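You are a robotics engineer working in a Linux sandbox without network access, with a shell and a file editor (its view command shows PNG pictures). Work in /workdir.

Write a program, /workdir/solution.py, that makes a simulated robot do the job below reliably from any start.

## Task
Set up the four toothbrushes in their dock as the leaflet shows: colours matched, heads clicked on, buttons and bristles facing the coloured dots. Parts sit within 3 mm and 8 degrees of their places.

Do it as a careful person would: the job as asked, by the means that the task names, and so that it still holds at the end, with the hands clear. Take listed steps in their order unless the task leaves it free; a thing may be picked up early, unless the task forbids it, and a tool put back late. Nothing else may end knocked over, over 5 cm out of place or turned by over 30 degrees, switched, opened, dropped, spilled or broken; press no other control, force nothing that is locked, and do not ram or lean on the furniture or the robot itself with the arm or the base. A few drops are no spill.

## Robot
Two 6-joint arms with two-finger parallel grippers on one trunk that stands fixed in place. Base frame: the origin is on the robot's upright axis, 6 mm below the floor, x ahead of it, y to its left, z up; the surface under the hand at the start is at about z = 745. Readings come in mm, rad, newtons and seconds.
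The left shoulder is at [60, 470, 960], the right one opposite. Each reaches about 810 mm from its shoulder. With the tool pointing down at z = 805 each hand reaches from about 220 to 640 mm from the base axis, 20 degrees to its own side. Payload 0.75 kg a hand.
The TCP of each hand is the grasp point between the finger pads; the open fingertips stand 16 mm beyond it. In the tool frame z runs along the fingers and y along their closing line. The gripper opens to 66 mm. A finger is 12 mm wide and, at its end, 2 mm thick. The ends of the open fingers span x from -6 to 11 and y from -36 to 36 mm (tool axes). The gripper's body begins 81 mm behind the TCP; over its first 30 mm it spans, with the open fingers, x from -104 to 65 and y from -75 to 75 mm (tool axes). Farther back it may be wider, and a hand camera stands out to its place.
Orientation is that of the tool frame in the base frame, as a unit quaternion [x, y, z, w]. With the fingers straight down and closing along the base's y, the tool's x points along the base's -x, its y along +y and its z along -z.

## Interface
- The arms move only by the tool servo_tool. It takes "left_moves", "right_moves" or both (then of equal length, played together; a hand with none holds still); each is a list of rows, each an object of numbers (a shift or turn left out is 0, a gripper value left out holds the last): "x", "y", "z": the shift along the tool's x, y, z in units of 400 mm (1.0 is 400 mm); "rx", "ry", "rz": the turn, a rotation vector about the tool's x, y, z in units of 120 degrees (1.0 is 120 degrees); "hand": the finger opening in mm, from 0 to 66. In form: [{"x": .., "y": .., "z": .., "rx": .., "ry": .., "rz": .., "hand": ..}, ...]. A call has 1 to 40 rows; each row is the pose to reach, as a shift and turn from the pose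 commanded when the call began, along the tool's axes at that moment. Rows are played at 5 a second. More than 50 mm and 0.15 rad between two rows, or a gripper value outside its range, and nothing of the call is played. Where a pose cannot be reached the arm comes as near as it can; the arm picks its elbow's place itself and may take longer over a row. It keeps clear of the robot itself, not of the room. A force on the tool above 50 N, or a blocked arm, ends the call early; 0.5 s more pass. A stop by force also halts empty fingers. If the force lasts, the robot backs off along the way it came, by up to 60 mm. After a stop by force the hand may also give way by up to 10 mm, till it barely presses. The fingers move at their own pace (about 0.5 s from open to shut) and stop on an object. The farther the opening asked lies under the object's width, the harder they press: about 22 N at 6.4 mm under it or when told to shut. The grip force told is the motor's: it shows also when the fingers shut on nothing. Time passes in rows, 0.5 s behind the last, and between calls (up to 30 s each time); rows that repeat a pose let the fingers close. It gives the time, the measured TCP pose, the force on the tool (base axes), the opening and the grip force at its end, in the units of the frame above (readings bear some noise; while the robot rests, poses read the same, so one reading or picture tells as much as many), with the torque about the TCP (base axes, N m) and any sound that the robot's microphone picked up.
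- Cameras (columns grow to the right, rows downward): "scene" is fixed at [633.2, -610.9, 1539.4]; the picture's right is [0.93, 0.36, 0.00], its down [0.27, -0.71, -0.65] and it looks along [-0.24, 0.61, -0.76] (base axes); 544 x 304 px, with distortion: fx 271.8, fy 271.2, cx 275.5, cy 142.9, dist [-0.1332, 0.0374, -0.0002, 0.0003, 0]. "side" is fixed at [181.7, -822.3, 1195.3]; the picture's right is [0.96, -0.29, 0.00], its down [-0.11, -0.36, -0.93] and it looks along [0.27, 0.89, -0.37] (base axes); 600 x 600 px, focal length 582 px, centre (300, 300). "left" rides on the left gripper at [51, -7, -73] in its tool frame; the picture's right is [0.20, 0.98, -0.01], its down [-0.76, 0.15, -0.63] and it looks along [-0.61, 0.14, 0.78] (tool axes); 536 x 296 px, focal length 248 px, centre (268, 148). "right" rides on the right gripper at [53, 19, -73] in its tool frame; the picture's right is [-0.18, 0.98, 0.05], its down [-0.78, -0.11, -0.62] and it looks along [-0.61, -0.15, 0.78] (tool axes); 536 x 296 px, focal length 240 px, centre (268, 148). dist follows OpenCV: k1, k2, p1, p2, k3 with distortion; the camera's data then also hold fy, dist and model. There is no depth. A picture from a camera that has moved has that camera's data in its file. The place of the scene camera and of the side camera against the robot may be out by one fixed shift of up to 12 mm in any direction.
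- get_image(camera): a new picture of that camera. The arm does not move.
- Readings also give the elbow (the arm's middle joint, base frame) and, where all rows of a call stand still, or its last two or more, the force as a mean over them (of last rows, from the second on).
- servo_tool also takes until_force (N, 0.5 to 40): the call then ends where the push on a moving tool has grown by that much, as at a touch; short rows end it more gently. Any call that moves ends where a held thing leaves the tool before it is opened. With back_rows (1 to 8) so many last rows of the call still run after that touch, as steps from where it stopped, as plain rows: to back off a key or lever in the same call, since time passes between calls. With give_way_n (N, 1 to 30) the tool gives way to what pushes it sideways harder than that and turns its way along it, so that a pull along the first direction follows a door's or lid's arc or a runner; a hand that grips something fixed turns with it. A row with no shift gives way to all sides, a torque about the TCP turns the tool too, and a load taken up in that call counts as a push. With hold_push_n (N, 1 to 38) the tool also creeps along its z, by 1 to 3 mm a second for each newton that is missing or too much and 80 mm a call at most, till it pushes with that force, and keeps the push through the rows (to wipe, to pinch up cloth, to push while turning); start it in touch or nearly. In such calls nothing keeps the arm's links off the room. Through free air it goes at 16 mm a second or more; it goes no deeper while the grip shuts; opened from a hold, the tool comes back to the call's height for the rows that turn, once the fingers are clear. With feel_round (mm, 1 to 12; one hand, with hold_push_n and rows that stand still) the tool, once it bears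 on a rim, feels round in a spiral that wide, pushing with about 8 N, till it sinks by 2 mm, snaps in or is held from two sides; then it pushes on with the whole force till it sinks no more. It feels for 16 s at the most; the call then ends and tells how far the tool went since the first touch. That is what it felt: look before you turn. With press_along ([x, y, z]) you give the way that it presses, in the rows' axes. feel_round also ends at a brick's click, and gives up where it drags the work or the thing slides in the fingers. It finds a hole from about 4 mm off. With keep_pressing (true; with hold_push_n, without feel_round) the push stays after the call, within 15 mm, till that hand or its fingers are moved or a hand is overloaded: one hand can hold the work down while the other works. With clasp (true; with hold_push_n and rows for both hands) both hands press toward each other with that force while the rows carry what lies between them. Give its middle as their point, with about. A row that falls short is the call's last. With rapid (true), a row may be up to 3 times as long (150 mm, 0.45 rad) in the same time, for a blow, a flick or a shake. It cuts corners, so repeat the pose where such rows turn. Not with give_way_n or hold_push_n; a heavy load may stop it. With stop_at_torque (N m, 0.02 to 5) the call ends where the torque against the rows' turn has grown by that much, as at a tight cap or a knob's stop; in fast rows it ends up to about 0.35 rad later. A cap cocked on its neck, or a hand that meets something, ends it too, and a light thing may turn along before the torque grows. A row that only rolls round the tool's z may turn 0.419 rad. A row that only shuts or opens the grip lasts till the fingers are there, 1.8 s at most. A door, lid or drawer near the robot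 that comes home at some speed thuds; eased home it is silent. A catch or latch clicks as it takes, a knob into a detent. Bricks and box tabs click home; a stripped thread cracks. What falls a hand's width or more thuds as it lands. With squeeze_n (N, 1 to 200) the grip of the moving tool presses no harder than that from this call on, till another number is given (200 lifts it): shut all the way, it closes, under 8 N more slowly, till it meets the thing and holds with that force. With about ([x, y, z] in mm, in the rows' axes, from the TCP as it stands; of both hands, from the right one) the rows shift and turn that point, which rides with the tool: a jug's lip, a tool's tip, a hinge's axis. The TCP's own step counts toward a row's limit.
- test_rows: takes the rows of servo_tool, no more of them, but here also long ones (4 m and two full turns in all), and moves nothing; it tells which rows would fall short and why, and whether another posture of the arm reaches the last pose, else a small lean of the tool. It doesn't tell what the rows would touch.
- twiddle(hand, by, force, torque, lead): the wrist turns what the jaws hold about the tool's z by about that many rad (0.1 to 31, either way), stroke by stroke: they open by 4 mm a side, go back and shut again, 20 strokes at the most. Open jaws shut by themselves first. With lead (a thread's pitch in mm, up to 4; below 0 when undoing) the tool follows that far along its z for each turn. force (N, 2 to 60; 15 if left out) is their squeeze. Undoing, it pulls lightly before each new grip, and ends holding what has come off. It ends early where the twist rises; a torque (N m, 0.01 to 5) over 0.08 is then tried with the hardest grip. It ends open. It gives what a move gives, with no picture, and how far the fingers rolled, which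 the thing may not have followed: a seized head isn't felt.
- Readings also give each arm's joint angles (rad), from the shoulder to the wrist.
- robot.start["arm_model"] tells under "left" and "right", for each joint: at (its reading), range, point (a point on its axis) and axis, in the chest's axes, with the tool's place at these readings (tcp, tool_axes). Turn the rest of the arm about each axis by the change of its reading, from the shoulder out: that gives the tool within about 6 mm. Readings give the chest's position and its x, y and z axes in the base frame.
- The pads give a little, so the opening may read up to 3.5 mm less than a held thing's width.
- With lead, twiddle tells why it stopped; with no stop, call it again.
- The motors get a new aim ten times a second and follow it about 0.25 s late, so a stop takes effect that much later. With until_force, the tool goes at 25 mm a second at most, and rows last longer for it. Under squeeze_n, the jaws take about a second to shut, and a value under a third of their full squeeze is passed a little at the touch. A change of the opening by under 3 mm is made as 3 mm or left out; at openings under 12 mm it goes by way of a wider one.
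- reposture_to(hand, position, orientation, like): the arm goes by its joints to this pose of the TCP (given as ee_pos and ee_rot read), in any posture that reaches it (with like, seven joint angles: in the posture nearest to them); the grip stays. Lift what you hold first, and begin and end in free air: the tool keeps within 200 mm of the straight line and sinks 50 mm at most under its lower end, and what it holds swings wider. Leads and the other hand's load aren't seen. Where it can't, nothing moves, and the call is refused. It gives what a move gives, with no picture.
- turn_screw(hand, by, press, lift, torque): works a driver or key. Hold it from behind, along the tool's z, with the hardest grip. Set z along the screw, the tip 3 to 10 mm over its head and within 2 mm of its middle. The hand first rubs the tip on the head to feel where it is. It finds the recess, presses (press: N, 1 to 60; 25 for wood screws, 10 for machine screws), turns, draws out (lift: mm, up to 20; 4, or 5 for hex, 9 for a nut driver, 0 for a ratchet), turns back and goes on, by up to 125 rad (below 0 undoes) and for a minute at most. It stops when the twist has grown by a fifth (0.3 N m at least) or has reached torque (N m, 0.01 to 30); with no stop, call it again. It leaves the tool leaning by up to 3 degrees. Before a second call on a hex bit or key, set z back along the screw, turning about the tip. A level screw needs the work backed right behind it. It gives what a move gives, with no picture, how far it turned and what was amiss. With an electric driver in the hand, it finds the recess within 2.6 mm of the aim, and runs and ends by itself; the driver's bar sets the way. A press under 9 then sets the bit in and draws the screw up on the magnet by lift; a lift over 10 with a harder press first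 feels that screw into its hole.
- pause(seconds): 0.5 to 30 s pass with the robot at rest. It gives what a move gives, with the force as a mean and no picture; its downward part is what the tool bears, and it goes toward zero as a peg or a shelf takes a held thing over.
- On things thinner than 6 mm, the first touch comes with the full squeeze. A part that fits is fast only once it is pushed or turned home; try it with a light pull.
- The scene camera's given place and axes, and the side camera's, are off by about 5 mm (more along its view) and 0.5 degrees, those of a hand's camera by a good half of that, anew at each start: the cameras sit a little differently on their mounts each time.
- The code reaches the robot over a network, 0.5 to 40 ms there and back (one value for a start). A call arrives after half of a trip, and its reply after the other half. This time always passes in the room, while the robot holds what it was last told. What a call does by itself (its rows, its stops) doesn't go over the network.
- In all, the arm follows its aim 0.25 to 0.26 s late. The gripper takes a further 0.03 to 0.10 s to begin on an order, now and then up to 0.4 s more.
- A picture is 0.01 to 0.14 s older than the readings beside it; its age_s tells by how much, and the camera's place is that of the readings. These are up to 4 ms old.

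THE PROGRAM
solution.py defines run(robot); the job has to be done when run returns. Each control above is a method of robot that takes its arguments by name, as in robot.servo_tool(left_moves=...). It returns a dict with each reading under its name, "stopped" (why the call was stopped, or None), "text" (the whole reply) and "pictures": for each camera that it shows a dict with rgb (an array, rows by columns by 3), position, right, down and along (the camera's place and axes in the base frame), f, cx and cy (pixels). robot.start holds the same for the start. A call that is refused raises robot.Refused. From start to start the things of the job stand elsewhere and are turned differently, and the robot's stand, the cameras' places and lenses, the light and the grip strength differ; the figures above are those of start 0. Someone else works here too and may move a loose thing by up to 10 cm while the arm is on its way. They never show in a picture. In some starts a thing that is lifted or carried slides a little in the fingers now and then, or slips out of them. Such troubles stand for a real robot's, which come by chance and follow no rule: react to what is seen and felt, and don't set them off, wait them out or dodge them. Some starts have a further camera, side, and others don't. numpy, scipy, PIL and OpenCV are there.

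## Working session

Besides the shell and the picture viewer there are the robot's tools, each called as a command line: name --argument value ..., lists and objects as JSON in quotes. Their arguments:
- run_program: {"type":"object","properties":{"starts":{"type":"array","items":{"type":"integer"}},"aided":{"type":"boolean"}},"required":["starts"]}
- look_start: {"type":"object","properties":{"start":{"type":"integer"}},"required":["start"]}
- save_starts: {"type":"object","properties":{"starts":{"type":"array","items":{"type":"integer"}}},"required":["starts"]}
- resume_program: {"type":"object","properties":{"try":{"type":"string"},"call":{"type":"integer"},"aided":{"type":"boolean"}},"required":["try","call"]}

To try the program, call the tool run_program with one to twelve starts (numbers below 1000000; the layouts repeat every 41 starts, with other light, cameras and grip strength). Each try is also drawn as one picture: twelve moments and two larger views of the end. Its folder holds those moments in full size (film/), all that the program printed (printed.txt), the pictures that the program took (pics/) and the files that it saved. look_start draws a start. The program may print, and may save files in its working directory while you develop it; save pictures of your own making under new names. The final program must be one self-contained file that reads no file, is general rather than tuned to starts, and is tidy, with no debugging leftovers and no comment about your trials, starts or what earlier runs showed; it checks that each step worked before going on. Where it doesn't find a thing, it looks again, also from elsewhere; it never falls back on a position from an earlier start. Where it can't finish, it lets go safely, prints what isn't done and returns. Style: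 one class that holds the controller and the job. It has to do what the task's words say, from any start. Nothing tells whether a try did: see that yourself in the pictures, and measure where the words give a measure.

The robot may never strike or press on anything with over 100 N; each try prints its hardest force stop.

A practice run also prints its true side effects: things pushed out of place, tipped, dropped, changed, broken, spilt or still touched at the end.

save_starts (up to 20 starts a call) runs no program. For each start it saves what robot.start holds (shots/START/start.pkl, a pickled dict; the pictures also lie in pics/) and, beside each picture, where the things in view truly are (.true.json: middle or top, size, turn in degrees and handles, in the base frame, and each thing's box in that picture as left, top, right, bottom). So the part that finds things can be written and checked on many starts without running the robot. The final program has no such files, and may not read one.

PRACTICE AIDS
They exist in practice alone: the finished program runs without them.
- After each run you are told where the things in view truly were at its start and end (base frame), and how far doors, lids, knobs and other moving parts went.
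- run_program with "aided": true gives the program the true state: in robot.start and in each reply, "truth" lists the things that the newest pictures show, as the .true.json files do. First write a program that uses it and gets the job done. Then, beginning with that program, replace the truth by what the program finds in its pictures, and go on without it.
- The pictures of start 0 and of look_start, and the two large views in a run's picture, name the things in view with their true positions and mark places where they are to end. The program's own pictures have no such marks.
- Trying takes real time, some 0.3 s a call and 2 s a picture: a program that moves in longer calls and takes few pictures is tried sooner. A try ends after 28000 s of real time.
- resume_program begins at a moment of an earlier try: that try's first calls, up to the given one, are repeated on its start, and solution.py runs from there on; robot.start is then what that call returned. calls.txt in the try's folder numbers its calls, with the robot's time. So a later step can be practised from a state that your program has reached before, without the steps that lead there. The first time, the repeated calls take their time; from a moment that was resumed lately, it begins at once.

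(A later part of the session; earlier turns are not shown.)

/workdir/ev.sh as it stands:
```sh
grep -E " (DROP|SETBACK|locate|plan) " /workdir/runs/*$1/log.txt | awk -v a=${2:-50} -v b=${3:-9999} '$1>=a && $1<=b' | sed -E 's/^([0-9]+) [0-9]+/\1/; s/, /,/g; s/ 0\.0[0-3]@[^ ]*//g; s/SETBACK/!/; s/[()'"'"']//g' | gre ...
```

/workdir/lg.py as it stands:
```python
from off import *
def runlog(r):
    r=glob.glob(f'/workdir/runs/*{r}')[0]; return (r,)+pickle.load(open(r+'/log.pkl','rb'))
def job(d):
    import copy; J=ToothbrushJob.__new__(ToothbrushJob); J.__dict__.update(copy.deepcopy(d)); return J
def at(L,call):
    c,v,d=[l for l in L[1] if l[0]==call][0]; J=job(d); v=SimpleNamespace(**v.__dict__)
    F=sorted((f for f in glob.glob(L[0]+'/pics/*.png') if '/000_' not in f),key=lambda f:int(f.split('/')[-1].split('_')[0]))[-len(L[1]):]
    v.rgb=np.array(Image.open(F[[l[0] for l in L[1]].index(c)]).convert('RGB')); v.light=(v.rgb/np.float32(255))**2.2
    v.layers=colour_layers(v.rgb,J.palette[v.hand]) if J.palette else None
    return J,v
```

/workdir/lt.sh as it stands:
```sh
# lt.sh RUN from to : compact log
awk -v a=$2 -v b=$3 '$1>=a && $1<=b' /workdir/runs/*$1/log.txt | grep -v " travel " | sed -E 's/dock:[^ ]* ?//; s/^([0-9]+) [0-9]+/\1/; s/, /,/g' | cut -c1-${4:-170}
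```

```bash
cd /workdir && cat src/p4*
```

```text
    # ---- Looking ----

    def catch_up(self, view, thing):
        """Widens the search for a thing that isn't quite where it was thought to be."""
        sight = self.measure(view, thing)
        fit = sight.fit if sight and sight.good else 0.5
        for slack in self.slacks(thing) if fit < 0.85 else ():
            wider = self.measure(view, thing, slack)
            if wider and wider.good and wider.fit > fit + 0.1:
                moved = abs(wider.edge_rates @ (wider.change - (sight.change if sight else 0)))
                if np.percentile(moved, 90) > 1.5:
                    self.note("slack", thing.name, round(fit, 2), round(wider.fit, 2), wider.change)  # DEV
                    self.doubt[thing.slot, thing.slot] += slack
                    self.absorb(wider)
                    return

    def track(self, views, thing, closely):
        """Updates a thing's pose from pictures. Tells whether it is there, or None if that can't be seen."""
        for view in views if closely else ():
            self.catch_up(view, thing)
        verdicts = []
        for view in views:
            sight = self.measure(view, thing)
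            self.note("sight", thing, sight, closely)  # DEV
            if sight and sight.good and (closely or sight.fit > 0.7):
                self.absorb(sight)
            if sight and (sight.good or sight.gone and norm((self.pose(thing) - self.camera(view))[:3, 3]) < 350):
                verdicts.append(sight.good)
        if verdicts:
            thing.misses = 0 if any(verdicts) else thing.misses + 1
        return any(verdicts) if verdicts else None

    def slacks(self, thing):
        """Covariances for a thing that has shifted a little, or rather more."""
        if thing.parent in ("left", "right"):
            pads = carry(inv(self.pose(thing)) @ self.tool(thing.parent), [(3, 0, 13)])[0]
            return [spread_about(pads, (0.4, 0.4, 2), 3), spread_about(pads, (0.8, 0.8, HEIGHT[thing.kind] / 18 + 2), 10)]
        if thing.parent or self.fallen(thing):
            return [spread_about((0, 0, 0), (1.5, 1.5, 3), (2, 2, 8))]
        return [standing(4, 2 if thing is self.dock else 10, 3 * (thing.kind == "head"))]

    def look(self, hands, *wanted):
        """Takes pictures and updates all that they show. Tells for each wanted thing whether it is there."""
        views = [self.snap(hand) for hand in hands]
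        self.note("look")  # DEV
        self.doubt[:TABLE, :TABLE] += np.diag(np.r_[ARM_DOUBT, ARM_DOUBT] * 0.004) ** 2
        for view in views:
            sight = not self.held(view.hand) and self.measure(view, own_fingers(view))
            if sight and sight.good:
                self.absorb(sight)
        seen = {thing.slot.start: self.track(views, thing, thing in wanted or thing is self.dock) for thing in self.known()}
        self.note("looked", hands, wanted)  # DEV
        return [seen[thing.slot.start] for thing in wanted]

    def vantage(self, hand, thing, height, wish, other_q):
        """The cost and joint angles of the best free view of a thing; wish prices the directions to the eye."""
        point = carry(self.pose(thing), [(0, 0, height * self.size)])[0]
        heading, lean, distance = np.array(list(product(np.arange(-180, 180, 15) * DEG, np.arange(-30, 61, 15) * DEG,
                                                        (140, 180, 230, 300, 390, 500)))).T
        poses = shift(*point) @ hanging(heading, lean) @ shift(*-(CAMERA_AT + distance[:, None] * CAMERA_AIM).T)
        q, eyes = self.joints_for(hand, poses), carry(poses, [CAMERA_AT])[:, 0]
        ways = (eyes - point) / distance[:, None]
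        costs = distance / 120 + 1.5 * abs(ways[:, 2] - 0.5) + wish(ways)
        order = [i for i in np.argsort(costs) if joint_room(q[i]) > 0.03 and costs[i] < np.inf]
        obstacles = np.vstack([self.obstacles(), self.whole_arm(OTHER[hand], other_q) + (0, 0, 0, 45)])
        screens = np.vstack([self.scenery, self.arm_beads(OTHER[hand], other_q)])
        for i in np.array(order)[self.clearance(hand, q[order], 66, obstacles) > 30] if order else ():
            across = np.cross(ways[i], (0, 0, 1))
            spots = point + 15 * ways[i] + np.outer((-8, 0, 8), across / norm(across))
            hidden = self.hidden_by_hand(OTHER[hand], other_q, self.opening(OTHER[hand]), eyes[i], spots, 2, True)
            hidden |= self.hidden_by_things(eyes[i], spots + 12 * ways[i], thing)
            if not hidden.any() and bead_gaps(np.c_[np.linspace(point, eyes[i], 20), np.zeros(20)][None], screens) > 0:
                return costs[i], q[i]
        return np.inf, None

    def post_watcher(self, hand, height, wish):
        """Brings the other hand's camera to where it sees what this hand holds. Gives the cameras that see it."""
        _, q = self.vantage(OTHER[hand], self.held(hand), height, wish, self.joints(hand))
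        if q is None:
            return [hand]
        self.travel(OTHER[hand], q, 66)
        return [hand, OTHER[hand]]

    def visit(self, thing, height, wish):
        """Brings the better placed camera to a view of a thing. Gives its hand, or None if there is no view."""
        options = {hand: self.vantage(hand, thing, height, wish, self.parking(OTHER[hand])) for hand in SIDE}
        hand = min(options, key=lambda hand: options[hand][0])
        if options[hand][1] is None:
            return None
        self.park(OTHER[hand])
        self.travel(hand, options[hand][1], 66)
        return hand

    def close_views(self, thing):
        """Pictures of a part's place from three sides."""
        views = []

        def sameness(ways):
            return sum(5 * np.maximum(-ways @ self.camera(view)[:3, 2] - 0.6, 0) for view in views)

        for _ in range(3):
            hand = self.attempt(self.visit, thing, HEIGHT[thing.kind] / 2, sameness)
            if hand:
                views.append(self.snap(hand))
        return views

    def inspect(self, handle):
        """Looks a docked toothbrush over, if possible from its front."""
        front = -self.pose(handle)[:3, 1]
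        parts = [thing for thing in self.known() if handle in (thing, thing.parent)]
        handle.checked = True
        hand = self.visit(handle, RING_SEAT, lambda ways: 12 * np.maximum(0.7 - ways @ front, 0))
        if hand:
            for part in parts:
                self.doubt[part.slot, part.slot] += standing(0.3, 3, 0.5)
            for part, there in zip(parts, self.look([hand], *parts)):
                if there is False:
                    self.lose(part, f"the {part.name} isn't in its place any more")

    def survey(self):
        """Pictures of the whole table from both hands; each survey after the first looks from new places."""
        views = []
        for hand in SIDE:
            self.rise(hand)
        for hand in SIDE:
            self.park(OTHER[hand])
            for place in SURVEY:
                place = place + self.random.uniform(-1, 1, 5) * (40, 60, 0, 25, 10) * (self.surveys > 0)
                q = self.joints_for(hand, shift(z=(0, 25, 50)) @ mirrored(hand, *place))
                free = (joint_room(q) > -0.05) & (self.clearance(hand, q, 66, self.obstacles()) > 25)
                if free.any():
                    self.travel(hand, q[free][0], 66)
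                    views.append(self.snap(hand))
        self.surveys += 1
        return views

    def map_scenery(self, views):
        """Finds what else stands on the table, and where the table is bare."""
        leaflet, (places, votes) = self.find_leaflet(views), self.colour_map(views, 0, 6.0)
        sheet = np.array(list(product(np.linspace(-1, 1, 16) * (200 * self.size + 10),
                                      np.linspace(0, 305 * self.size, 12), [-17], [26])))
        bare = np.uint8(cv2.medianBlur(votes[..., WOOD].copy(), 3) > 0.2)
        room = 6 * cv2.distanceTransform(bare, cv2.DIST_L2, 3)
        self.spots = places[::3, ::3][room[::3, ::3] > 50]
        covered = cv2.morphologyEx(1 - bare, cv2.MORPH_OPEN, np.ones((5, 5)))
        rim = places[(covered > cv2.erode(covered, np.ones((3, 3)))) & (places[..., 0] > 600)]
        rim = rim[(abs(carry(inv(leaflet), rim)[:, 0]) > 200 * self.size + 45)
                  & ~within("dock", carry(inv(self.pose(self.dock)), rim) / self.size, 40)]
        posts = [(x, y, z, 25) for x, y in np.unique(np.round(rim[:, :2] / 30), axis=0) * 30 for z in range(20, 200, 40)]
        self.scenery = np.vstack([carry_beads(leaflet @ turn("x", 54 * DEG), sheet), *posts])

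    def find_everything(self):
        """Surveys the table for the dock and for all parts."""
        views = self.survey()
        if self.dock.rest is None or self.dock.misses or self.weigh(views, self.dock)[0] < 0.1:
            self.find_dock(views)
        if self.dock.rest is not None:
            self.map_scenery(views)
            for thing in self.known()[1:]:
                if thing.rest is not None and (thing.misses or not thing.parent):
                    self.note("weigh", thing.name, self.weigh(views, thing)[0])  # DEV
                    if self.weigh(views, thing)[0] < 0.06:
                        self.forget(thing)
            if sum(head.rest is None for head in self.heads) > 2:
                self.board = np.zeros((0, 4))
            unsure = [(thing, self.locate(views, thing)) for thing in self.handles + self.heads + self.rings
                      if thing.rest is None]
            self.map_board()
            for thing, guesses in unsure:
                self.locate_closely(thing, [guess for guess in guesses if guess.base in (None, *self.known())])
        for thing in self.things:
            thing.misses = 0
            thing.searches = thing.searches + 1 if thing.rest is None else 0
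        self.note("found")  # DEV

    def map_board(self):
        """Takes the board with its pegs to lie along the row of heads that stand on it."""
        places = np.array([self.pose(head)[:3, 3] for head in self.heads if head.rest is not None]).reshape(-1, 3)
        places = places[abs(places[:, 2] - HOLDER_TOP) < 3, :2]
        if len(places) > 2 and not len(self.board):
            x, y = np.linalg.svd(places - places.mean(0))[2][0]
            self.board = carry_beads(shift(*places.mean(0)) @ turn("z", np.arctan2(y, x)), BEADS["board"])

    # ---- Planning how to get a part to its seat ----

    def grasps(self, thing):
        """Tool poses in a part's frame, and what each costs. The fingers keep off a handle's panel."""
        leans = np.r_[GRASP_LEANS, FALLEN_LEANS] if self.fallen(thing) else GRASP_LEANS
        lows = (0, 1) if self.fallen(thing) and thing.kind == "handle" else (0,)
        lean, heading, low = np.array(list(product(leans, np.arange(0, 360, 10) * DEG, lows))).T
        corner = np.interp(abs(lean) / DEG, (0, 50, 75, 105), (0, 4.9, 4.9, -4.9))
        beyond = np.interp(abs(lean) / DEG, (66, 90, 114), (0, 3.5, 0))
        above_panel = (thing.kind == "handle") & (abs(np.cos(heading)) > 0.51)
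        height = np.where(low, 30, TIP_HEIGHT[thing.kind] + 14 * above_panel) * self.size + (4.9 - corner) * abs(np.sin(lean))
        grasps = shift(z=height) @ hanging(heading, lean) @ shift(-3.2 - corner * np.sign(lean), 0, beyond - 16)
        keep = np.ones(len(grasps), bool)
        if thing.kind == "head":
            brush = self.size * BEADS["head"][-2:]
            keep &= body_gaps(grasps, fingers(13 * self.size), brush) > 1.5
            for back in range(20, 71, 10):
                keep &= body_gaps(grasps @ shift(z=-back), fingers(OPENING["head"]), brush) > 4
        whim = (thing.tries > 2) * (1 + np.sin(2.4 * thing.tries + 4 * lean + heading))
        return grasps[keep], (0.35 * (lean - 8 * DEG) ** 2 + 0.1 * above_panel + low + whim)[keep]

    def handling_costs(self, thing, hand, tools, obstacles=None):
        """What it costs to take or leave a part with the tool at these poses. Without obstacles, a first guess."""
        room = joint_room(self.joints_for(hand, tools))
        gap = np.minimum(lowest(tools, HAND_BODY), 11)
        able = (room > 0) & (gap > -4) & (lowest(tools, fingers(OPENING[thing.kind])) > 0.5)
        if obstacles is not None and able.any():
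            moves = [tools[able] @ shift(z=-back) for back in (0, 22, 45, 70)]
            q = self.joints_for(hand, np.array(moves + [shift(z=up) @ tools[able] for up in (20, 40, 60)]))
            room[able] = joint_room(q).min(0)
            gaps = self.clearance(hand, q.reshape(-1, 6), OPENING[thing.kind], obstacles, floor=-20)
            gap[able] = gaps.reshape(len(q), -1).min(0)
        costs = 12 * np.maximum(0.25 - room, 0) ** 2 + np.maximum(14 - gap, 0) ** 2 / 90 + np.maximum(3 - gap, 0)
        return np.where(able & (room > 0) & (gap > -4), costs, np.inf)

    def staging_places(self, thing):
        """Poses in which a part may be put down on bare table for a new grasp."""
        spots = self.spots[(self.spots[:, 0] < 520) & (abs(self.spots[:, 1]) < 380)]
        beads = np.c_[spots + (0, 0, 30), 0 * spots[:, 0]][:, None]
        room = bead_gaps(beads, self.obstacles(thing))
        chosen = []
        for i in np.argsort(0.08 * norm(spots - (340, 0, 0), axis=1) - room):
            if room[i] > 38 and len(chosen) < 10 and all(norm(spots[i] - spot) > 80 for spot in chosen):
                chosen.append(spots[i])
        stances = [np.eye(4)]
        if self.fallen(thing) and thing.kind != "ring":
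            roll = np.arctan2(*self.pose(thing)[2, :2])
            stances.append(shift(z=self.size * RADIUS[thing.kind]) @ turn("x", np.pi / 2) @ turn("z", roll))
        return [shift(*spot) @ turn("z", yaw * DEG) @ stance for spot, yaw, stance in product(chosen, range(0, 360, 30), stances)]

    def goals(self, thing, base):
        """The poses in which a part may be brought to its seat. A ring may be turned, and tipped a little."""
        seat = self.pose(base) @ self.seat(thing, base)
        seat = shift(*seat[:3, 3]) @ turn("z", yaw_of(seat))
        if thing.kind != "ring":
            return [seat]
        tipped = twist([*seat[:3, 3], *12 * DEG * np.cross(outward(seat), (0, 0, 1)) / norm(outward(seat))])
        return [pose @ turn("z", yaw) for pose in (seat, tipped) for yaw in np.arange(0, 360, 30) * DEG]

    def plan(self, thing, base, ignored=()):
        """The first step of the cheapest chain of carries that brings a part to its seat, or with no base, aside."""
        goals = self.goals(thing, base) if base else []
        places = np.array(goals + self.staging_places(thing)).reshape(-1, 4, 4)
        final = np.arange(len(places)) < len(goals or places)
        grasps, prices = self.grasps(thing)
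        if thing.parent in ("left", "right"):
            grasps, prices = np.vstack([grasps, [inv(self.pose(thing)) @ self.tool(thing.parent)]]), np.r_[prices, 0]

        def costs_at(pose, obstacles=None):
            tools = pose[..., None, :, :] @ grasps
            askew = np.where(abs(tools[..., 2, 1]) < 0.4, abs(tools[..., 2, 1]), np.inf)
            tipped = np.minimum(60 * (1 - pose[..., 2:3, 2]), 1.3)
            return np.concatenate([prices + askew + tipped + self.handling_costs(thing, hand, tools, obstacles)
                                   for hand in SIDE], -1)

        def around(parent):
            below = [other for other in self.things if parent in (other, other.parent)] if parent in self.handles else []
            return self.obstacles(thing, *below, *ignored)

        costs, checked = costs_at(places), set()
        if thing.parent in ("left", "right"):
            first = np.where([hand == thing.parent and i == len(grasps) - 1 for hand in SIDE
                              for i in range(len(grasps))], 0, np.inf)
        else:
            first = costs_at(self.pose(thing), around(thing.parent))
        while True:
            onward = np.where(final, 0, np.inf)
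            for _ in range(4):
                holding = 1 + (costs + onward[:, None]).min(0)
                onward = np.where(final, 0, (costs + holding).min(1))
            total, chain = (first + holding).min(), []
            while total < np.inf and len(chain) < 5 and not (chain and final[chain[-1][1]]):
                grasp = ((costs[chain[-1][1]] if chain else first) + holding).argmin()
                chain.append((grasp, (costs[:, grasp] + onward).argmin()))
            unchecked = [place for _, place in chain if place not in checked]
            if not unchecked:
                break
            checked.add(unchecked[-1])
            costs[unchecked[-1]] = costs_at(places[unchecked[-1]], around(base if final[unchecked[-1]] else None))
        if not chain:
            return SimpleNamespace(cost=np.inf, first=np.inf, thing=thing, aim=base)
        grasp, place = chain[0]
        return SimpleNamespace(cost=total, thing=thing, hand=list(SIDE)[grasp // len(grasps)], aim=base,
                               grasp=grasps[grasp % len(grasps)], place=places[place], base=base if final[place] else None,
                               chain=[("LR"[g // len(grasps)], round(180 - lean_of(grasps[g % len(grasps)]) / DEG), round(float(costs[p, g]), 1)) for g, p in chain], checked=len(checked),  # DEV
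                               first=first[grasp])

    def seat(self, thing, base):
        """Where a part belongs, in the frame of the dock or handle that takes it."""
        if thing.kind == "handle":
            return shift(*self.size * np.array([(base.order.index(thing.colour) - 1.5) * PITCH, HOLE_Y, HOLE_FLOOR]))
        facing = turn("z", yaw_of(inv(self.pose(base)) @ self.pose(self.dock)))
        return shift(z=self.size * (RING_SEAT if thing.kind == "ring" else HEAD_SEAT)) @ facing
```

```bash
cd /workdir && cat src/p5*
```

```text
    # ---- Handling the parts ----

    def lose(self, thing, message):
        self.forget(thing)
        raise Setback(message)

    def pick(self, step):
        """Takes a part and lifts it. A handle or head that already is in its seat is put right there."""
        thing, hand, parent = step.thing, step.hand, step.thing.parent
        thing.tries += 1
        thing.aim, thing.snags, self.snap_heard = step.aim, 0, False

        def grasp(back):
            return self.pose(thing) @ step.grasp @ shift(z=-back)

        self.park(OTHER[hand])
        self.travel(hand, self.joints_for(hand, grasp(70)), OPENING[thing.kind])
        if self.look([hand], thing)[0] is False:
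            self.lose(thing, f"the {thing.name} isn't where it was")
        self.reaching[hand] = True
        self.settle(hand, grasp(28), 2, 4)
        if not self.look([hand], thing)[0]:
            self.lose(thing, f"the {thing.name} isn't where it was")
        self.settle(hand, grasp(8), 1.5, 2.5)
        self.settle(hand, grasp(0), 0.7, 2.5 if thing.kind == "handle" else 1)
        self.take_hold(hand, thing)
        if parent and step.base and thing.kind != "ring":
            self.straighten(hand, step.base, step.place)
            return
        thing.clicked = False
        self.slide(hand, shift(z=55 if parent else 35) @ self.tool(hand))
        if self.check_hold([hand]) is False and thing.tries < 4:
            self.let_go(hand)

    def straighten(self, hand, base, place):
        """Turns the held part in its seat. A handle and its clicked-on head turn as one, so they go only half way."""
        thing = self.held(hand)
        half = turn("z", yaw_of(inv(self.pose(thing)) @ place) / 2)
        if thing.clicked or self.on(thing, "head"):
            place = place @ inv(half)
        if thing.clicked:
            base.rest = base.rest @ half
        self.slide(hand, self.tool_for(hand, shift(z=(self.pose(thing) - place)[2, 3]) @ place))
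        self.leave(hand, base, place, [hand])

    def take_hold(self, hand, thing):
        """Shuts the fingers on a part, which they push to their middle."""
        rest = inv(self.tool(hand)) @ self.pose(thing)
        self.grip(hand, 0)
        self.note("gripped", thing.name, self.opening(hand) / self.size, self.reading[hand + "_finger_force"])  # DEV
        if not -5 < self.opening(hand) - 2 * self.size * RADIUS[thing.kind] < 2.5:
            self.grip(hand, OPENING[thing.kind])
            self.lose(thing, f"the fingers didn't get hold of the {thing.name}")
        pads = carry(inv(rest), [(3, 0, 13)])[0]
        rest = shift(y=-carry(rest, [pads * (0, 0, 1)])[0, 1]) @ rest
        self.assume(thing, hand, rest, spread_about(pads, 0.7, (1.5, 1.5, np.hypot(2, self.turn_doubt(thing)))))

    def check_hold(self, cameras):
        """Looks at what the first of these hands holds, which may have slid in the fingers. Tells whether it is seen."""
        thing = self.held(cameras[0])
        if self.opening(cameras[0]) < 3:
            self.lose(thing, f"the {thing.name} has slipped out of the fingers")
        self.doubt[thing.slot, thing.slot] += 0.01 * self.slacks(thing)[0]
        return self.look(cameras, thing)[0]

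    def tool_for(self, hand, pose):
        """The tool's pose that gives the held part this pose."""
        return pose @ inv(self.pose(self.held(hand))) @ self.tool(hand)

    def show_front(self, hand):
        """Shows the held handle's button to the other hand's camera till it is known how the handle is turned."""
        handle = self.held(hand)
        for attempt in range(5):
            if self.turn_doubt(handle) < 1.8:
                return
            self.park(OTHER[hand])
            if attempt:
                poses = np.array([shift(x, -y * SIDE[hand], z) @ turn("z", yaw * DEG) for x, y, z, yaw
                                  in product((300, 400), (60, 180), (60, 190), range(0, 360, 15))])
                q = self.joints_for(hand, self.tool_for(hand, poses))
                able = (joint_room(q) > 0.1) & (self.clearance(hand, q, 30, self.obstacles(handle), handle) > 30)
                facing = poses[:, :3, 1] @ (0.6 * (attempt % 2), -SIDE[hand], 0) + poses[:, 2, 3] / 1000
                if able.any():
                    self.travel(hand, q[able][facing[able].argmax()])
            front = -self.pose(handle)[:3, 1]
            cameras = self.post_watcher(hand, 65, lambda ways: np.where(ways @ front > 0.68, -3 * ways @ front, np.inf))
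            if cameras[1:] and self.check_hold(cameras) and self.turn_doubt(handle) > 1.8:
                angle, plainness = self.panel_turn([self.snap(OTHER[hand])], handle)
                self.note("panel", angle / DEG, plainness)  # DEV
                turned = self.pose(handle) @ turn("z", angle if plainness > 0.19 else 120 * DEG)
                self.assume(handle, hand, inv(self.tool(hand)) @ turned, spread_about((0, 0, BUTTON_Z), 0.7, (1, 1, 8)))
                self.check_hold(cameras)

    def put(self, thing):
        """Carries the held part to its seat, or to a place on the table for a new grasp, and leaves it there."""
        hand = thing.parent
        thing.snags += 1
        if thing.snags > MOST_SNAGS:
            self.let_go(hand)
            return
        self.park(OTHER[hand])
        step = self.plan(thing, thing.aim if thing.snags < 4 else None)
        if step.cost < np.inf and step.base is self.dock:
            self.show_front(hand)
            step = self.plan(thing, thing.aim)
        if step.cost == np.inf:
            raise Setback(f"there is no place to put the {thing.name}")
        base, place = step.base, inv(self.pose(step.base)) @ step.place
        depth = DEPTH[thing.kind] * self.size if base else 0
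        self.note("put", thing.name, step.cost, step.chain)  # DEV

        def above(height):
            return shift(z=height) @ self.pose(base) @ place

        def hover(height, tolerance):
            self.settle(hand, self.tool_for(hand, above(height)), tolerance, 1.6, inv(self.tool_for(hand, np.eye(4)))[:3, 3])

        self.travel(hand, self.joints_for(hand, self.tool_for(hand, above(depth + 30))))
        cameras, thing.brought_to = [hand], base
        if base:
            side, front = self.tool(hand)[:3, 1], -self.pose(thing)[:3, 1] * (thing.kind == "handle")
            cameras = self.post_watcher(hand, 0 if base is self.dock else -25,
                                        lambda ways: -1.5 * abs(ways @ side) - np.minimum(ways @ front, 0.6))
        for height, tolerance in ((depth + 8, 1.5), (depth + 4, 0.6)):
            seen = self.check_hold(cameras)
            if seen is False or base and not seen:
                thing.snags += 1
                raise Setback(f"the {thing.name} can't be seen in the fingers")
            hover(height, tolerance if base else 1.2)
        if base and thing.kind == "ring":
            hover(13, 0.6)
        self.note("entry", thing.name, untwist(inv(above(0)) @ self.pose(thing)))  # DEV
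        height = {"handle": -0.3, "ring": 1.5 + 40 * lean_of(place), "head": depth - 6}[thing.kind] if base else -0.3
        if not self.lower(hand, self.tool_for(hand, above(height))) and base:
            raise Setback(f"the {thing.name} didn't go down")
        self.leave(hand, base, above(0), cameras)

    def leave(self, hand, base, place, cameras):
        """Lets go of a part at its place, draws back and sees that the part has stayed. A head is clicked on first."""
        thing = self.held(hand)
        if base and thing in self.heads and not thing.clicked:
            self.click(hand, thing, self.tool_for(hand, place))
        self.note("release", thing.name, untwist(inv(place) @ self.pose(thing)))  # DEV
        pose = inv(self.pose(base)) @ self.pose(thing)
        spot = self.seat(thing, base)[:3, 3] if base else pose[:3, 3] * (1, 1, 0)
        loose = bool(base) and thing in self.heads and not thing.clicked
        self.grip(hand, OPENING[thing.kind])
        if self.fallen(thing):
            self.assume(thing, None, pose, spread_about((0, 0, HEIGHT[thing.kind] / 2), 2, (4, 4, 15)))
        else:
            self.assume(thing, base, shift(*spot + (0, 0, 5 * loose)) @ turn("z", yaw_of(pose)),
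                        standing(0.4 if base else 1.5, np.hypot(2, self.turn_doubt(thing)), 4 if loose else 0.3 * bool(base)))
        if base:
            self.doubt[self.dock.slot, self.dock.slot] += standing(1, 0.4)
            thing.checked = base.checked = False
        if base in self.handles:
            self.doubt[base.slot, base.slot] += standing(0.3, 1)
        self.draw_back(hand)
        if not self.look(cameras, thing)[0]:
            self.lose(thing, f"the {thing.name} didn't stay where it was put")

    def draw_back(self, hand):
        self.reaching[hand] = False
        self.slide(hand, self.tool(hand) @ shift(z=-70))

    def push(self, hand):
        return self.reading[hand + "_force"][2]

    def lower(self, hand, pose):
        """Lowers the tool to a pose in short steps, and stops where it meets something. Tells whether it got there."""
        left = (self.tool(hand) - pose)[2, 3]
        for _ in range(int(left / 4) + 5):
            self.slide(hand, shift(z=max(left - 5, 0)) @ pose)
            self.note("lower", (self.tool(hand) - pose)[:3, 3], self.reading[hand + "_force"])  # DEV
            before, left = left, (self.tool(hand) - pose)[2, 3]
            if left < 1.3 or self.push(hand) > 7 or before - 0.3 < left < 3:
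                break
        return left < 3

    def click(self, hand, head, pose):
        """Pushes a head down, harder and harder, till it snaps on; then eases off. The pose is the tool's at the end."""
        force, steer = 0.0, np.zeros(6)
        with suppress(Setback):
            for _ in range(30):
                left = (self.tool(hand) - pose)[2, 3]
                if self.snap_heard or self.push(hand) > 42 or left < -4:
                    break
                self.press(hand, shift(z=left - 2.5) @ pose, force, steer)
                now = self.tool(hand)
                self.note("click", force, (now - pose)[:3, 3], untwist(now @ inv(pose))[3:] / DEG, self.reading[hand + "_force"])  # DEV
                astray = self.joints_for(hand, shift(z=(now - pose)[2, 3]) @ pose) - self.joints(hand)
                steer += 0.5 * np.clip(astray, -0.004, 0.004)
                if (now - pose)[2, 3] > left - 1.5:
                    force += 3.5
            for share in (0.6, 0.25, 0) if force else ():
                self.press(hand, shift(z=(self.tool(hand) - pose)[2, 3]) @ pose, share * force, share * steer)
                self.note("ease", (self.tool(hand) - pose)[:3, 3], self.reading[hand + "_force"])  # DEV
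        head.clicked = self.snap_heard

    def press(self, hand, pose, force, steer):
        """Aims the tool at a pose, with the soft joints bent so that it pushes straight down with this force."""
        q = self.joints_for(hand, pose)
        heights = carry(self.tool(hand, q + np.vstack([np.zeros(6), 1e-5 * np.eye(6)])), [(3, 0, 13)])[:, 0, 2]
        self.follow(hand, q[None], steer - force * (heights[1:] - heights[0]) / 1e-5 / STIFFNESS)

    def press_home(self, head):
        """Where the fingers slid down a head before it clicked, presses on its top with a flat of the shut fingers."""
        handle, self.snap_heard = head.parent, False
        head.tries += 3
        choices = list(product(FINGER_FLATS, (0, -8, 8), range(0, 360, 10)))
        holds = np.array([hanging(heading * DEG, (lean + tilt) * DEG) @ turn("z", roll * DEG) @ inv(shift(*point))
                          for (lean, roll, point), tilt, heading in choices])

        def top(height):
            return shift(*carry(self.pose(handle) @ self.seat(head, handle), [(0, 0, HEIGHT["head"] * self.size + height)])[0])

        obstacles = self.obstacles(*(thing for thing in self.things if handle in (thing, thing.parent)))
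        costs = {hand: self.handling_costs(head, hand, top(0) @ holds, obstacles) + [abs(tilt) / 20 for _, tilt, _ in choices]
                 for hand in SIDE}
        hand = min(SIDE, key=lambda hand: costs[hand].min())
        if costs[hand].min() == np.inf:
            raise Setback("the top of the head can't be reached")
        hold = holds[costs[hand].argmin()]
        self.note("top", hand, choices[costs[hand].argmin()], costs[hand].min())  # DEV
        self.park(OTHER[hand])
        self.travel(hand, self.joints_for(hand, top(45) @ hold), OPENING["head"])
        if self.look([hand], head)[0] is False:
            self.lose(head, "the head isn't on its handle any more")
        self.grip(hand, 0)
        self.settle(hand, top(self.pose(head)[2, 3] - self.pose(handle)[2, 3] - HEAD_SEAT * self.size + 5) @ hold, 0.8, 2)
        self.click(hand, head, top(0) @ hold)
        if head.clicked:
            self.assume(head, handle, self.seat(head, handle), standing(0.4, 4, 0.3))
        handle.checked = False
        self.slide(hand, shift(z=45) @ self.tool(hand))
        self.grip(hand, OPENING["head"])
        self.look([hand], head)

    def let_go(self, hand):
        """Sets the held part down on whatever is under it."""
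        thing = self.held(hand)
        beads = self.beads(thing)
        with suppress(Setback):
            drop = min((beads[:, 2] - beads[:, 3]).min() + 3, lowest(self.tool(hand), fingers(0) + HAND_BODY) - 2)
            self.lower(hand, shift(z=-drop) @ self.tool(hand))
        self.forget(thing)
        self.grip(hand, OPENING[thing.kind])
        self.draw_back(hand)

    def back_off(self, hand):
        """After a setback, finds out whether a hand still holds its part, and gets it into free air."""
        if self.held(hand):
            self.grip(hand, 0)
            if self.opening(hand) < 3:
                self.forget(self.held(hand))
        load = self.held(hand)
        if load and self.clearance(hand, self.joints(hand)[None], self.opening(hand), self.obstacles(load), load) < 15:
            self.slide(hand, shift(z=35) @ self.tool(hand))
        elif not load and self.reaching[hand]:
            self.draw_back(hand)

    # ---- The job ----

    def on(self, base, kind):
        return next((thing for thing in self.known() if thing.parent is base and thing.kind == kind), None)

    def is_home(self, thing):
        """Whether a part sits in its seat as it should."""
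        if thing is None or thing.parent in (None, *SIDE):
            return False
        off = inv(self.pose(thing.parent) @ self.seat(thing, thing.parent)) @ self.pose(thing)
        allowed = 4 if thing.kind == "handle" and not self.on(thing, "ring") else 180 if thing.kind == "ring" else 5.5
        return norm(off[:3, 3]) < 2.6 and abs(yaw_of(off)) <= allowed * DEG and (thing.clicked or thing.kind != "head")

    def tasks(self):
        """The parts that are due, each with its base. Far seats go first, since the hand leans over the nearer ones."""
        handles = sorted(self.handles, key=lambda handle: -norm(outward(self.pose(self.dock) @ self.seat(handle, self.dock))))
        bare = [handle for handle in handles if handle.parent is self.dock and not self.on(handle, "head")]
        ringed = [handle for handle in bare if self.is_home(self.on(handle, "ring"))]
        for tasks in ([(handle, self.dock) for handle in handles], [(self.rings[handle.colour], handle) for handle in bare],
                      [(head, head.parent) for head in self.heads if head.parent],
                      [(head, handle) for handle in ringed[:1] for head in self.heads if not head.parent]):
            tasks = [(thing, base) for thing, base in tasks
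                     if thing.rest is not None and thing.tries < MOST_TRIES and not self.is_home(thing)]
            if tasks:
                return tasks
        return []

    def next_step(self, tasks):
        """The carry to begin with. Where the parts that are due are hemmed in, it takes a neighbour aside."""
        steps = []
        for thing, base in tasks:
            steps.append(self.plan(thing, base))
            if thing.kind != "head" and steps[-1].first < 2:
                return steps[-1]
        best = min(steps, key=lambda step: step.cost)
        loose = [other for other in self.known()[1:] if other is not best.thing and not other.parent and other.tries < 2]
        alone = self.plan(best.thing, best.aim, loose) if best.first > 3 else best
        if alone.first < best.first - 1.5:
            tool, bodies = (self.pose(best.thing) @ alone.grasp)[None], fingers(OPENING[best.thing.kind]) + HAND_BODY
            for other in sorted(loose, key=lambda other: body_gaps(tool, bodies, self.beads(other))[0])[:3]:
                aside = self.plan(other, None)
                if aside.first < 3:
                    return aside
        if best.cost == np.inf:
            best.thing.tries += 4
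            best.thing.misses += 3
            raise Setback(f"the hands can't get the {best.thing.name} to its seat")
        return best

    def advance(self):
        """Does the next piece of work. Tells whether there was any."""
        load = self.held("left") or self.held("right")
        unchecked = [handle for handle in self.handles if handle.parent is self.dock and not handle.checked]
        tasks = self.tasks() if self.dock.rest is not None else []
        searches = min((thing.searches for thing in self.things
                        if thing.tries < MOST_TRIES and (thing.rest is None or thing.misses > 2)), default=MOST_SEARCHES)
        if load:
            self.put(load)
        elif searches < (2 if tasks else MOST_SEARCHES):
            self.find_everything()
        elif tasks and tasks[0][0] in self.heads and tasks[0][0].parent and not tasks[0][0].clicked:
            self.press_home(tasks[0][0])
        elif tasks:
            step = self.next_step(tasks)
            self.note("plan", step.thing.name, step.cost, step.chain)  # DEV
            self.pick(step)
        elif unchecked:
            self.inspect(unchecked[0])
        else:
            return False
        return True

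    def attempt(self, action, *arguments):
        """Gives what an action gives, or None after a setback."""
        try:
            return action(*arguments)
        except (Setback, self.robot.Refused) as setback:
            print(f"Setback: {setback}.")  # FINAL
            self.note("SETBACK", setback)  # DEV
            return None

    def run(self):
        for hand in SIDE:
            self.attempt(self.anchor, hand)
        for _ in range(150):
            going = self.attempt(self.advance)
            if going is False or self.surveys > 24:
                break
            for hand in SIDE if going is None else ():
                self.attempt(self.back_off, hand)
        for hand in SIDE:
            if self.held(hand):
                self.attempt(self.let_go, hand)
            self.attempt(self.park, hand)
        undone = [f"the {kind} of the {COLOUR_NAMES[handle.colour]} toothbrush" for handle in self.handles
                  for kind in ("handle", "ring", "head") if not self.is_home(self.on(handle, kind) if kind != "handle" else handle)]
        print("Not done: " + ", ".join(undone) + "." if undone else "All four toothbrushes are set up.")


def run(robot):
    ToothbrushJob(robot).run()
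```

```bash
cd /workdir && sh ev.sh 023_start132 | cut -c1-170 | head -80
```

```text
71 plan purple handle 1.63 [L,52,0.4]
119 plan green handle 2.33 [L,57,1.0]
169 plan blue handle 1.52 [L,30,0.4]
212 plan pink handle 1.10 [L,30,0.1]
235 ! it found no way there; nothing moved
261 plan purple ring 2.44 [R,52,1.2]
271 ! something is in the way of the right hand
272 plan purple ring 2.45 [R,52,1.2]
280 ! something is in the way of the right hand
281 plan purple ring 2.44 [R,52,1.2]
289 ! something is in the way of the right hand
290 plan purple ring 2.56 [R,52,1.3]
298 ! something is in the way of the right hand
299 plan purple ring 2.61 [R,10,0.0,L,52,0.4]
307 ! something is in the way of the right hand
308 plan purple ring 2.62 [R,0,0.0,L,52,0.4]
316 ! something is in the way of the right hand
317 plan purple ring 2.76 [R,52,1.3]
325 ! something is in the way of the right hand
326 plan purple ring 2.60 [R,10,0.0,L,52,0.4]
334 ! something is in the way of the right hand
335 plan purple ring 2.64 [R,10,0.0,L,52,0.4]
344 ! something is in the way of the right hand
345 plan purple ring 2.61 [R,10,0.0,L,52,0.4]
354 ! something is in the way of the right hand
355 plan purple ring 2.49 [R,52,1.2]
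363 ! something is in the way of the right hand
364 plan purple ring 2.44 [R,52,1.2]
375 ! something is in the way of the right hand
376 plan green ring 1.19 [R,38,0.1]
386 ! something is in the way of the right hand
387 plan green ring 1.19 [R,38,0.1]
395 ! something is in the way of the right hand
396 plan green ring 1.19 [R,38,0.1]
404 ! something is in the way of the right hand
405 plan green ring 1.36 [R,45,0.2]
413 ! something is in the way of the right hand
414 plan green ring 1.24 [R,38,0.1]
422 ! something is in the way of the right hand
423 plan green ring 1.75 [R,38,0.4]
432 ! something is in the way of the right hand
433 plan green ring 1.21 [R,38,0.1]
443 ! something is in the way of the right hand
444 plan green ring 1.21 [R,38,0.1]
454 ! something is in the way of the right hand
455 plan green ring 1.81 [R,45,0.4]
466 ! something is in the way of the right hand
467 plan green ring 1.20 [R,38,0.1]
475 ! something is in the way of the right hand
476 plan green ring 1.29 [R,38,0.1]
485 ! something is in the way of the right hand
486 plan green ring 1.27 [R,38,0.1]
496 ! something is in the way of the right hand
497 plan blue ring 1.07 [R,20,0.1]
507 ! something is in the way of the right hand
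508 plan blue ring 1.07 [R,20,0.1]
516 ! something is in the way of the right hand
517 plan blue ring 1.07 [R,20,0.1]
525 ! something is in the way of the right hand
526 plan blue ring 1.08 [R,20,0.1]
535 ! something is in the way of the right hand
536 plan blue ring 1.07 [R,20,0.1]
545 ! something is in the way of the right hand
546 plan blue ring 1.10 [R,20,0.1]
555 ! something is in the way of the right hand
556 plan blue ring 1.11 [R,30,0.1]
565 ! something is in the way of the right hand
566 plan blue ring 1.12 [R,20,0.1]
574 ! something is in the way of the right hand
575 plan blue ring 1.08 [R,20,0.1]
584 ! something is in the way of the right hand
585 plan blue ring 1.07 [R,20,0.1]
594 ! something is in the way of the right hand
595 plan blue ring 1.16 [R,20,0.1]
604 ! something is in the way of the right hand
605 plan blue ring 1.18 [R,20,0.1]
613 ! something is in the way of the right hand
614 plan pink ring 1.00 [R,10,0.0]
622 ! something is in the way of the right hand
623 plan pink ring 1.00 [R,10,0.0]
```

```bash
cd /workdir && sh lt.sh 023_start132 228 272 220; cat g5.py; python3 g5.py 023_start132 262 272; sed -n 228,240p runs/023_start132/calls.txt | cut -c1-400
```

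```text
229 looked l pink handle 0.82/0.71/144 | pink handle:[0.2,3.1,2.2]y-1t1/1
233 looked lr pink handle 0.83/0.74/145; pink handle 0.89/0.90/224F | pink handle:[0.2,2.9,1.2]y-1t1/1
233 put pink handle 1.00 [('L',29,0.0)]
234 reply stopped in row 16 (left hand): the arm was blocked (hand on the other arm); the commanded pose is now the measured one
235 SETBACK it found no way there; nothing moved
240 put pink handle 1.00 [('L',29,0.0)]
245 looked lr pink handle 0.92/0.45/143; pink handle 0.90/0.94/118 | pink handle:[1.5,3.8,1.5]y0t1/1
250 looked lr pink handle 0.85/0.37/142; pink handle 0.89/0.88/159 | pink handle:[1.6,4.1,2.0]y-0t0/1
252 entry pink handle [0.5,0.1,23.7,0.5,0.0,-0.2]
253 lower [0.1,0.2,19.7] [6.3,-6.9,-1.6]
254 lower [-0.7,0.3,14.7] [1.7,-1.7,1.1]
255 lower [-0.8,0.3,10.2] [1.6,-1.8,1.9]
256 lower [-0.9,0.6,4.3] [-1.5,-0.4,0.9]
257 lower [-1.1,0.7,1.0] [0.5,-1.4,2.3]
257 release pink handle [-1.1,1.0,0.7,0.1,0.1,-0.2]
261 looked lr pink handle 0.85/0.69/174; pink handle 0.88/0.92/181 | pink handle:[2.3,3.6,1.7]y-1t0/0
261 plan purple ring 2.44 [('R',52,1.2)]
265 looked r purple ring 0.97/0.57/61 | purple ring:[2.7,4.5,1.8]t0/0
271 SETBACK something is in the way of the right hand
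272 plan purple ring 2.45 [('R',52,1.2)]
from lg import *
L=runlog(sys.argv[1]); a,b=map(int,sys.argv[2:4])
for s in L[2]:
    if a<=s[0]<=b: print(s[0],s[1],s[2].round(1),(s[3]*1000).round(0),s[6].round(2))
266 right [ 7.  17.6  1.6] [ 49.  16. -13. -83.  -9.  11.] [ 0.99  0.8   1.66 -0.8   1.36  2.53]
267 right [ 4.1 15.1  3.6] [ 49.  11. -11. -78.  -0.   3.] [ 0.99  0.8   1.65 -0.8   1.36  2.53]
268 right [ 4.7 15.4  2.5] [ 48.   8.  -7. -80.  -7.   2.] [ 0.99  0.8   1.65 -0.8   1.36  2.53]
269 right [ 4.5 13.4  3.1] [ 45.   6.  -5. -78.  -4.   2.] [ 0.99  0.8   1.65 -0.8   1.36  2.53]
270 right [ 4.4 13.7  4.7] [ 44.   1.  -4. -75.  -4.   2.] [ 0.99  0.8   1.65 -0.8   1.36  2.53]
271 right [ 3.9 11.7  5. ] [ 40.   0.  -2. -71.  -0.   4.] [ 0.99  0.8   1.65 -0.8   1.36  2.53]
228 530.6 s servo_tool
229 530.6 s get_image
230 537.6 s servo_tool
231 543.3 s servo_tool
232 543.3 s get_image
233 543.4 s get_image
234 548.0 s servo_tool
235 549.1 s servo_tool
236 551.2 s servo_tool
237 553.7 s servo_tool
238 559.2 s servo_tool
239 564.9 s servo_tool
240 568.9 s servo_tool
```

```bash
cd /workdir && sh ev.sh 023_start219 | cut -c1-170 | head -20; echo; sh ev.sh 023_start515 | cut -c1-170 | head -50;  echo; sh ev.sh 023_start431 | cut -c1-170 | head -40
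```

```text
68 ! there is no free way for the right arm
69 ! there is no free way for the right arm
70 ! there is no free way for the right arm
71 ! there is no free way for the right arm
72 ! there is no free way for the right arm
96 ! it found no way there; nothing moved
99 ! the right arm was stopped stopped in row 10 right hand: the arm was blocked; the commanded pose is now th
102 ! it found no way there; nothing moved
145 locate pink handle 0.19@422,6,11t0
154 locate pink handle 0.13@421,6,11t0 0.06@423,379,23t94 0.04@903,14,15t88
165 locate pink handle 0.13@421,6,11t0 0.06@607,-14,45t111 0.05@356,238,20t90
165 plan pink handle 1.03 [L,20,0.0]
175 ! something is in the way of the left hand
176 plan pink handle 1.03 [L,20,0.0]
184 ! something is in the way of the left hand
185 plan pink handle 1.32 [L,10,0.1]
193 ! something is in the way of the left hand
194 plan pink handle 1.14 [R,10,0.1]
217 plan blue handle 1.07 [L,20,0.1]
227 ! something is in the way of the left hand

89 plan green handle 1.03 [L,20,0.0]
124 ! something is in the way of the left hand
125 ! there is no free way for the right arm
126 ! there is no free way for the right arm
127 ! there is no free way for the right arm
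128 ! there is no free way for the right arm
152 ! there is no free way for the right arm
153 ! there is no free way for the right arm
154 ! there is no free way for the right arm
155 ! there is no free way for the right arm
156 ! there is no free way for the right arm
157 ! there is no free way for the right arm
158 ! there is no free way for the right arm
159 ! there is no free way for the right arm
160 ! there is no free way for the right arm
161 ! there is no free way for the right arm
162 ! there is no free way for the right arm
163 ! there is no free way for the right arm
164 ! there is no free way for the right arm
165 ! there is no free way for the right arm
166 ! there is no free way for the right arm
167 ! there is no free way for the right arm
168 ! there is no free way for the right arm
169 ! there is no free way for the right arm
170 ! there is no free way for the right arm
171 ! there is no free way for the right arm
172 ! there is no free way for the right arm
173 ! there is no free way for the right arm
174 ! there is no free way for the right arm
175 ! there is no free way for the right arm
176 ! there is no free way for the right arm
177 ! there is no free way for the right arm
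178 ! there is no free way for the right arm
179 ! there is no free way for the right arm
180 ! there is no free way for the right arm
181 ! there is no free way for the right arm
182 ! there is no free way for the right arm
183 ! there is no free way for the right arm
184 ! there is no free way for the right arm
185 ! there is no free way for the right arm
186 ! there is no free way for the right arm
187 ! there is no free way for the right arm
188 ! there is no free way for the right arm
189 ! there is no free way for the right arm
190 ! there is no free way for the right arm
191 ! there is no free way for the right arm
192 ! there is no free way for the right arm
193 ! there is no free way for the right arm
194 ! there is no free way for the right arm
195 ! there is no free way for the right arm

82 plan blue handle 1.39 [L,38,0.2]
120 plan green handle 1.10 [L,30,0.1]
150 ! something is in the way of the left hand
163 ! something is in the way of the left hand
173 ! the right arm was stopped stopped in row 2 right hand: the force on the tool passed its limit at 55 N th
185 ! something is in the way of the left hand
194 ! something is in the way of the left hand
202 ! the left arm cant reach that far
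243 locate green handle 0.30@354,135,12t82
251 locate green handle 0.17@353,135,13t82
251 plan purple handle 1.04 [L,20,0.0]
261 ! something is in the way of the left hand
262 plan purple handle 1.04 [L,20,0.0]
270 ! something is in the way of the left hand
271 plan purple handle 1.04 [L,20,0.0]
279 ! something is in the way of the left hand
280 plan purple handle 1.11 [L,30,0.1]
288 ! something is in the way of the left hand
289 plan purple handle 1.72 [L,45,0.4]
298 ! something is in the way of the left hand
299 plan purple handle 1.29 [L,45,0.1]
308 ! something is in the way of the left hand
309 plan purple handle 1.05 [L,20,0.0]
317 ! something is in the way of the left hand
318 plan purple handle 1.78 [L,66,0.4]
326 ! something is in the way of the left hand
327 plan purple handle 1.13 [L,30,0.1]
335 ! something is in the way of the left hand
336 plan purple handle 1.31 [L,20,0.2]
344 ! something is in the way of the left hand
345 plan purple handle 1.43 [L,52,0.2]
353 ! something is in the way of the left hand
354 plan purple handle 1.09 [L,20,0.1]
362 ! something is in the way of the left hand
363 plan green handle 5.42 [L,90,0.8,L,20,0.0]
371 ! something is in the way of the left hand
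372 plan green handle 5.41 [L,90,0.8,L,20,0.0]
380 ! something is in the way of the left hand
381 plan green handle 7.10 [R,75,0.9,R,20,0.1]
409 plan green handle 1.29 [R,45,0.1]
```

```bash
cd /workdir && cat lt.sh; grep -E "^(22[5-9]|23[0-9]|26[0-5]) (travel|reply|SETBACK)" runs/023_start132/log.txt | cut -c1-250; echo; grep -E "^(6[0-9]|7[0-9]|9[0-9]|10[0-9]) (travel|reply|SETBACK|locate|found|plan)" runs/023_start219/log.txt | cut -c1-250
```

```text
# lt.sh RUN from to : compact log
awk -v a=$2 -v b=$3 '$1>=a && $1<=b' /workdir/runs/*$1/log.txt | grep -v " travel " | sed -E 's/dock:[^ ]* ?//; s/^([0-9]+) [0-9]+/\1/; s/, /,/g' | cut -c1-${4:-170}
```

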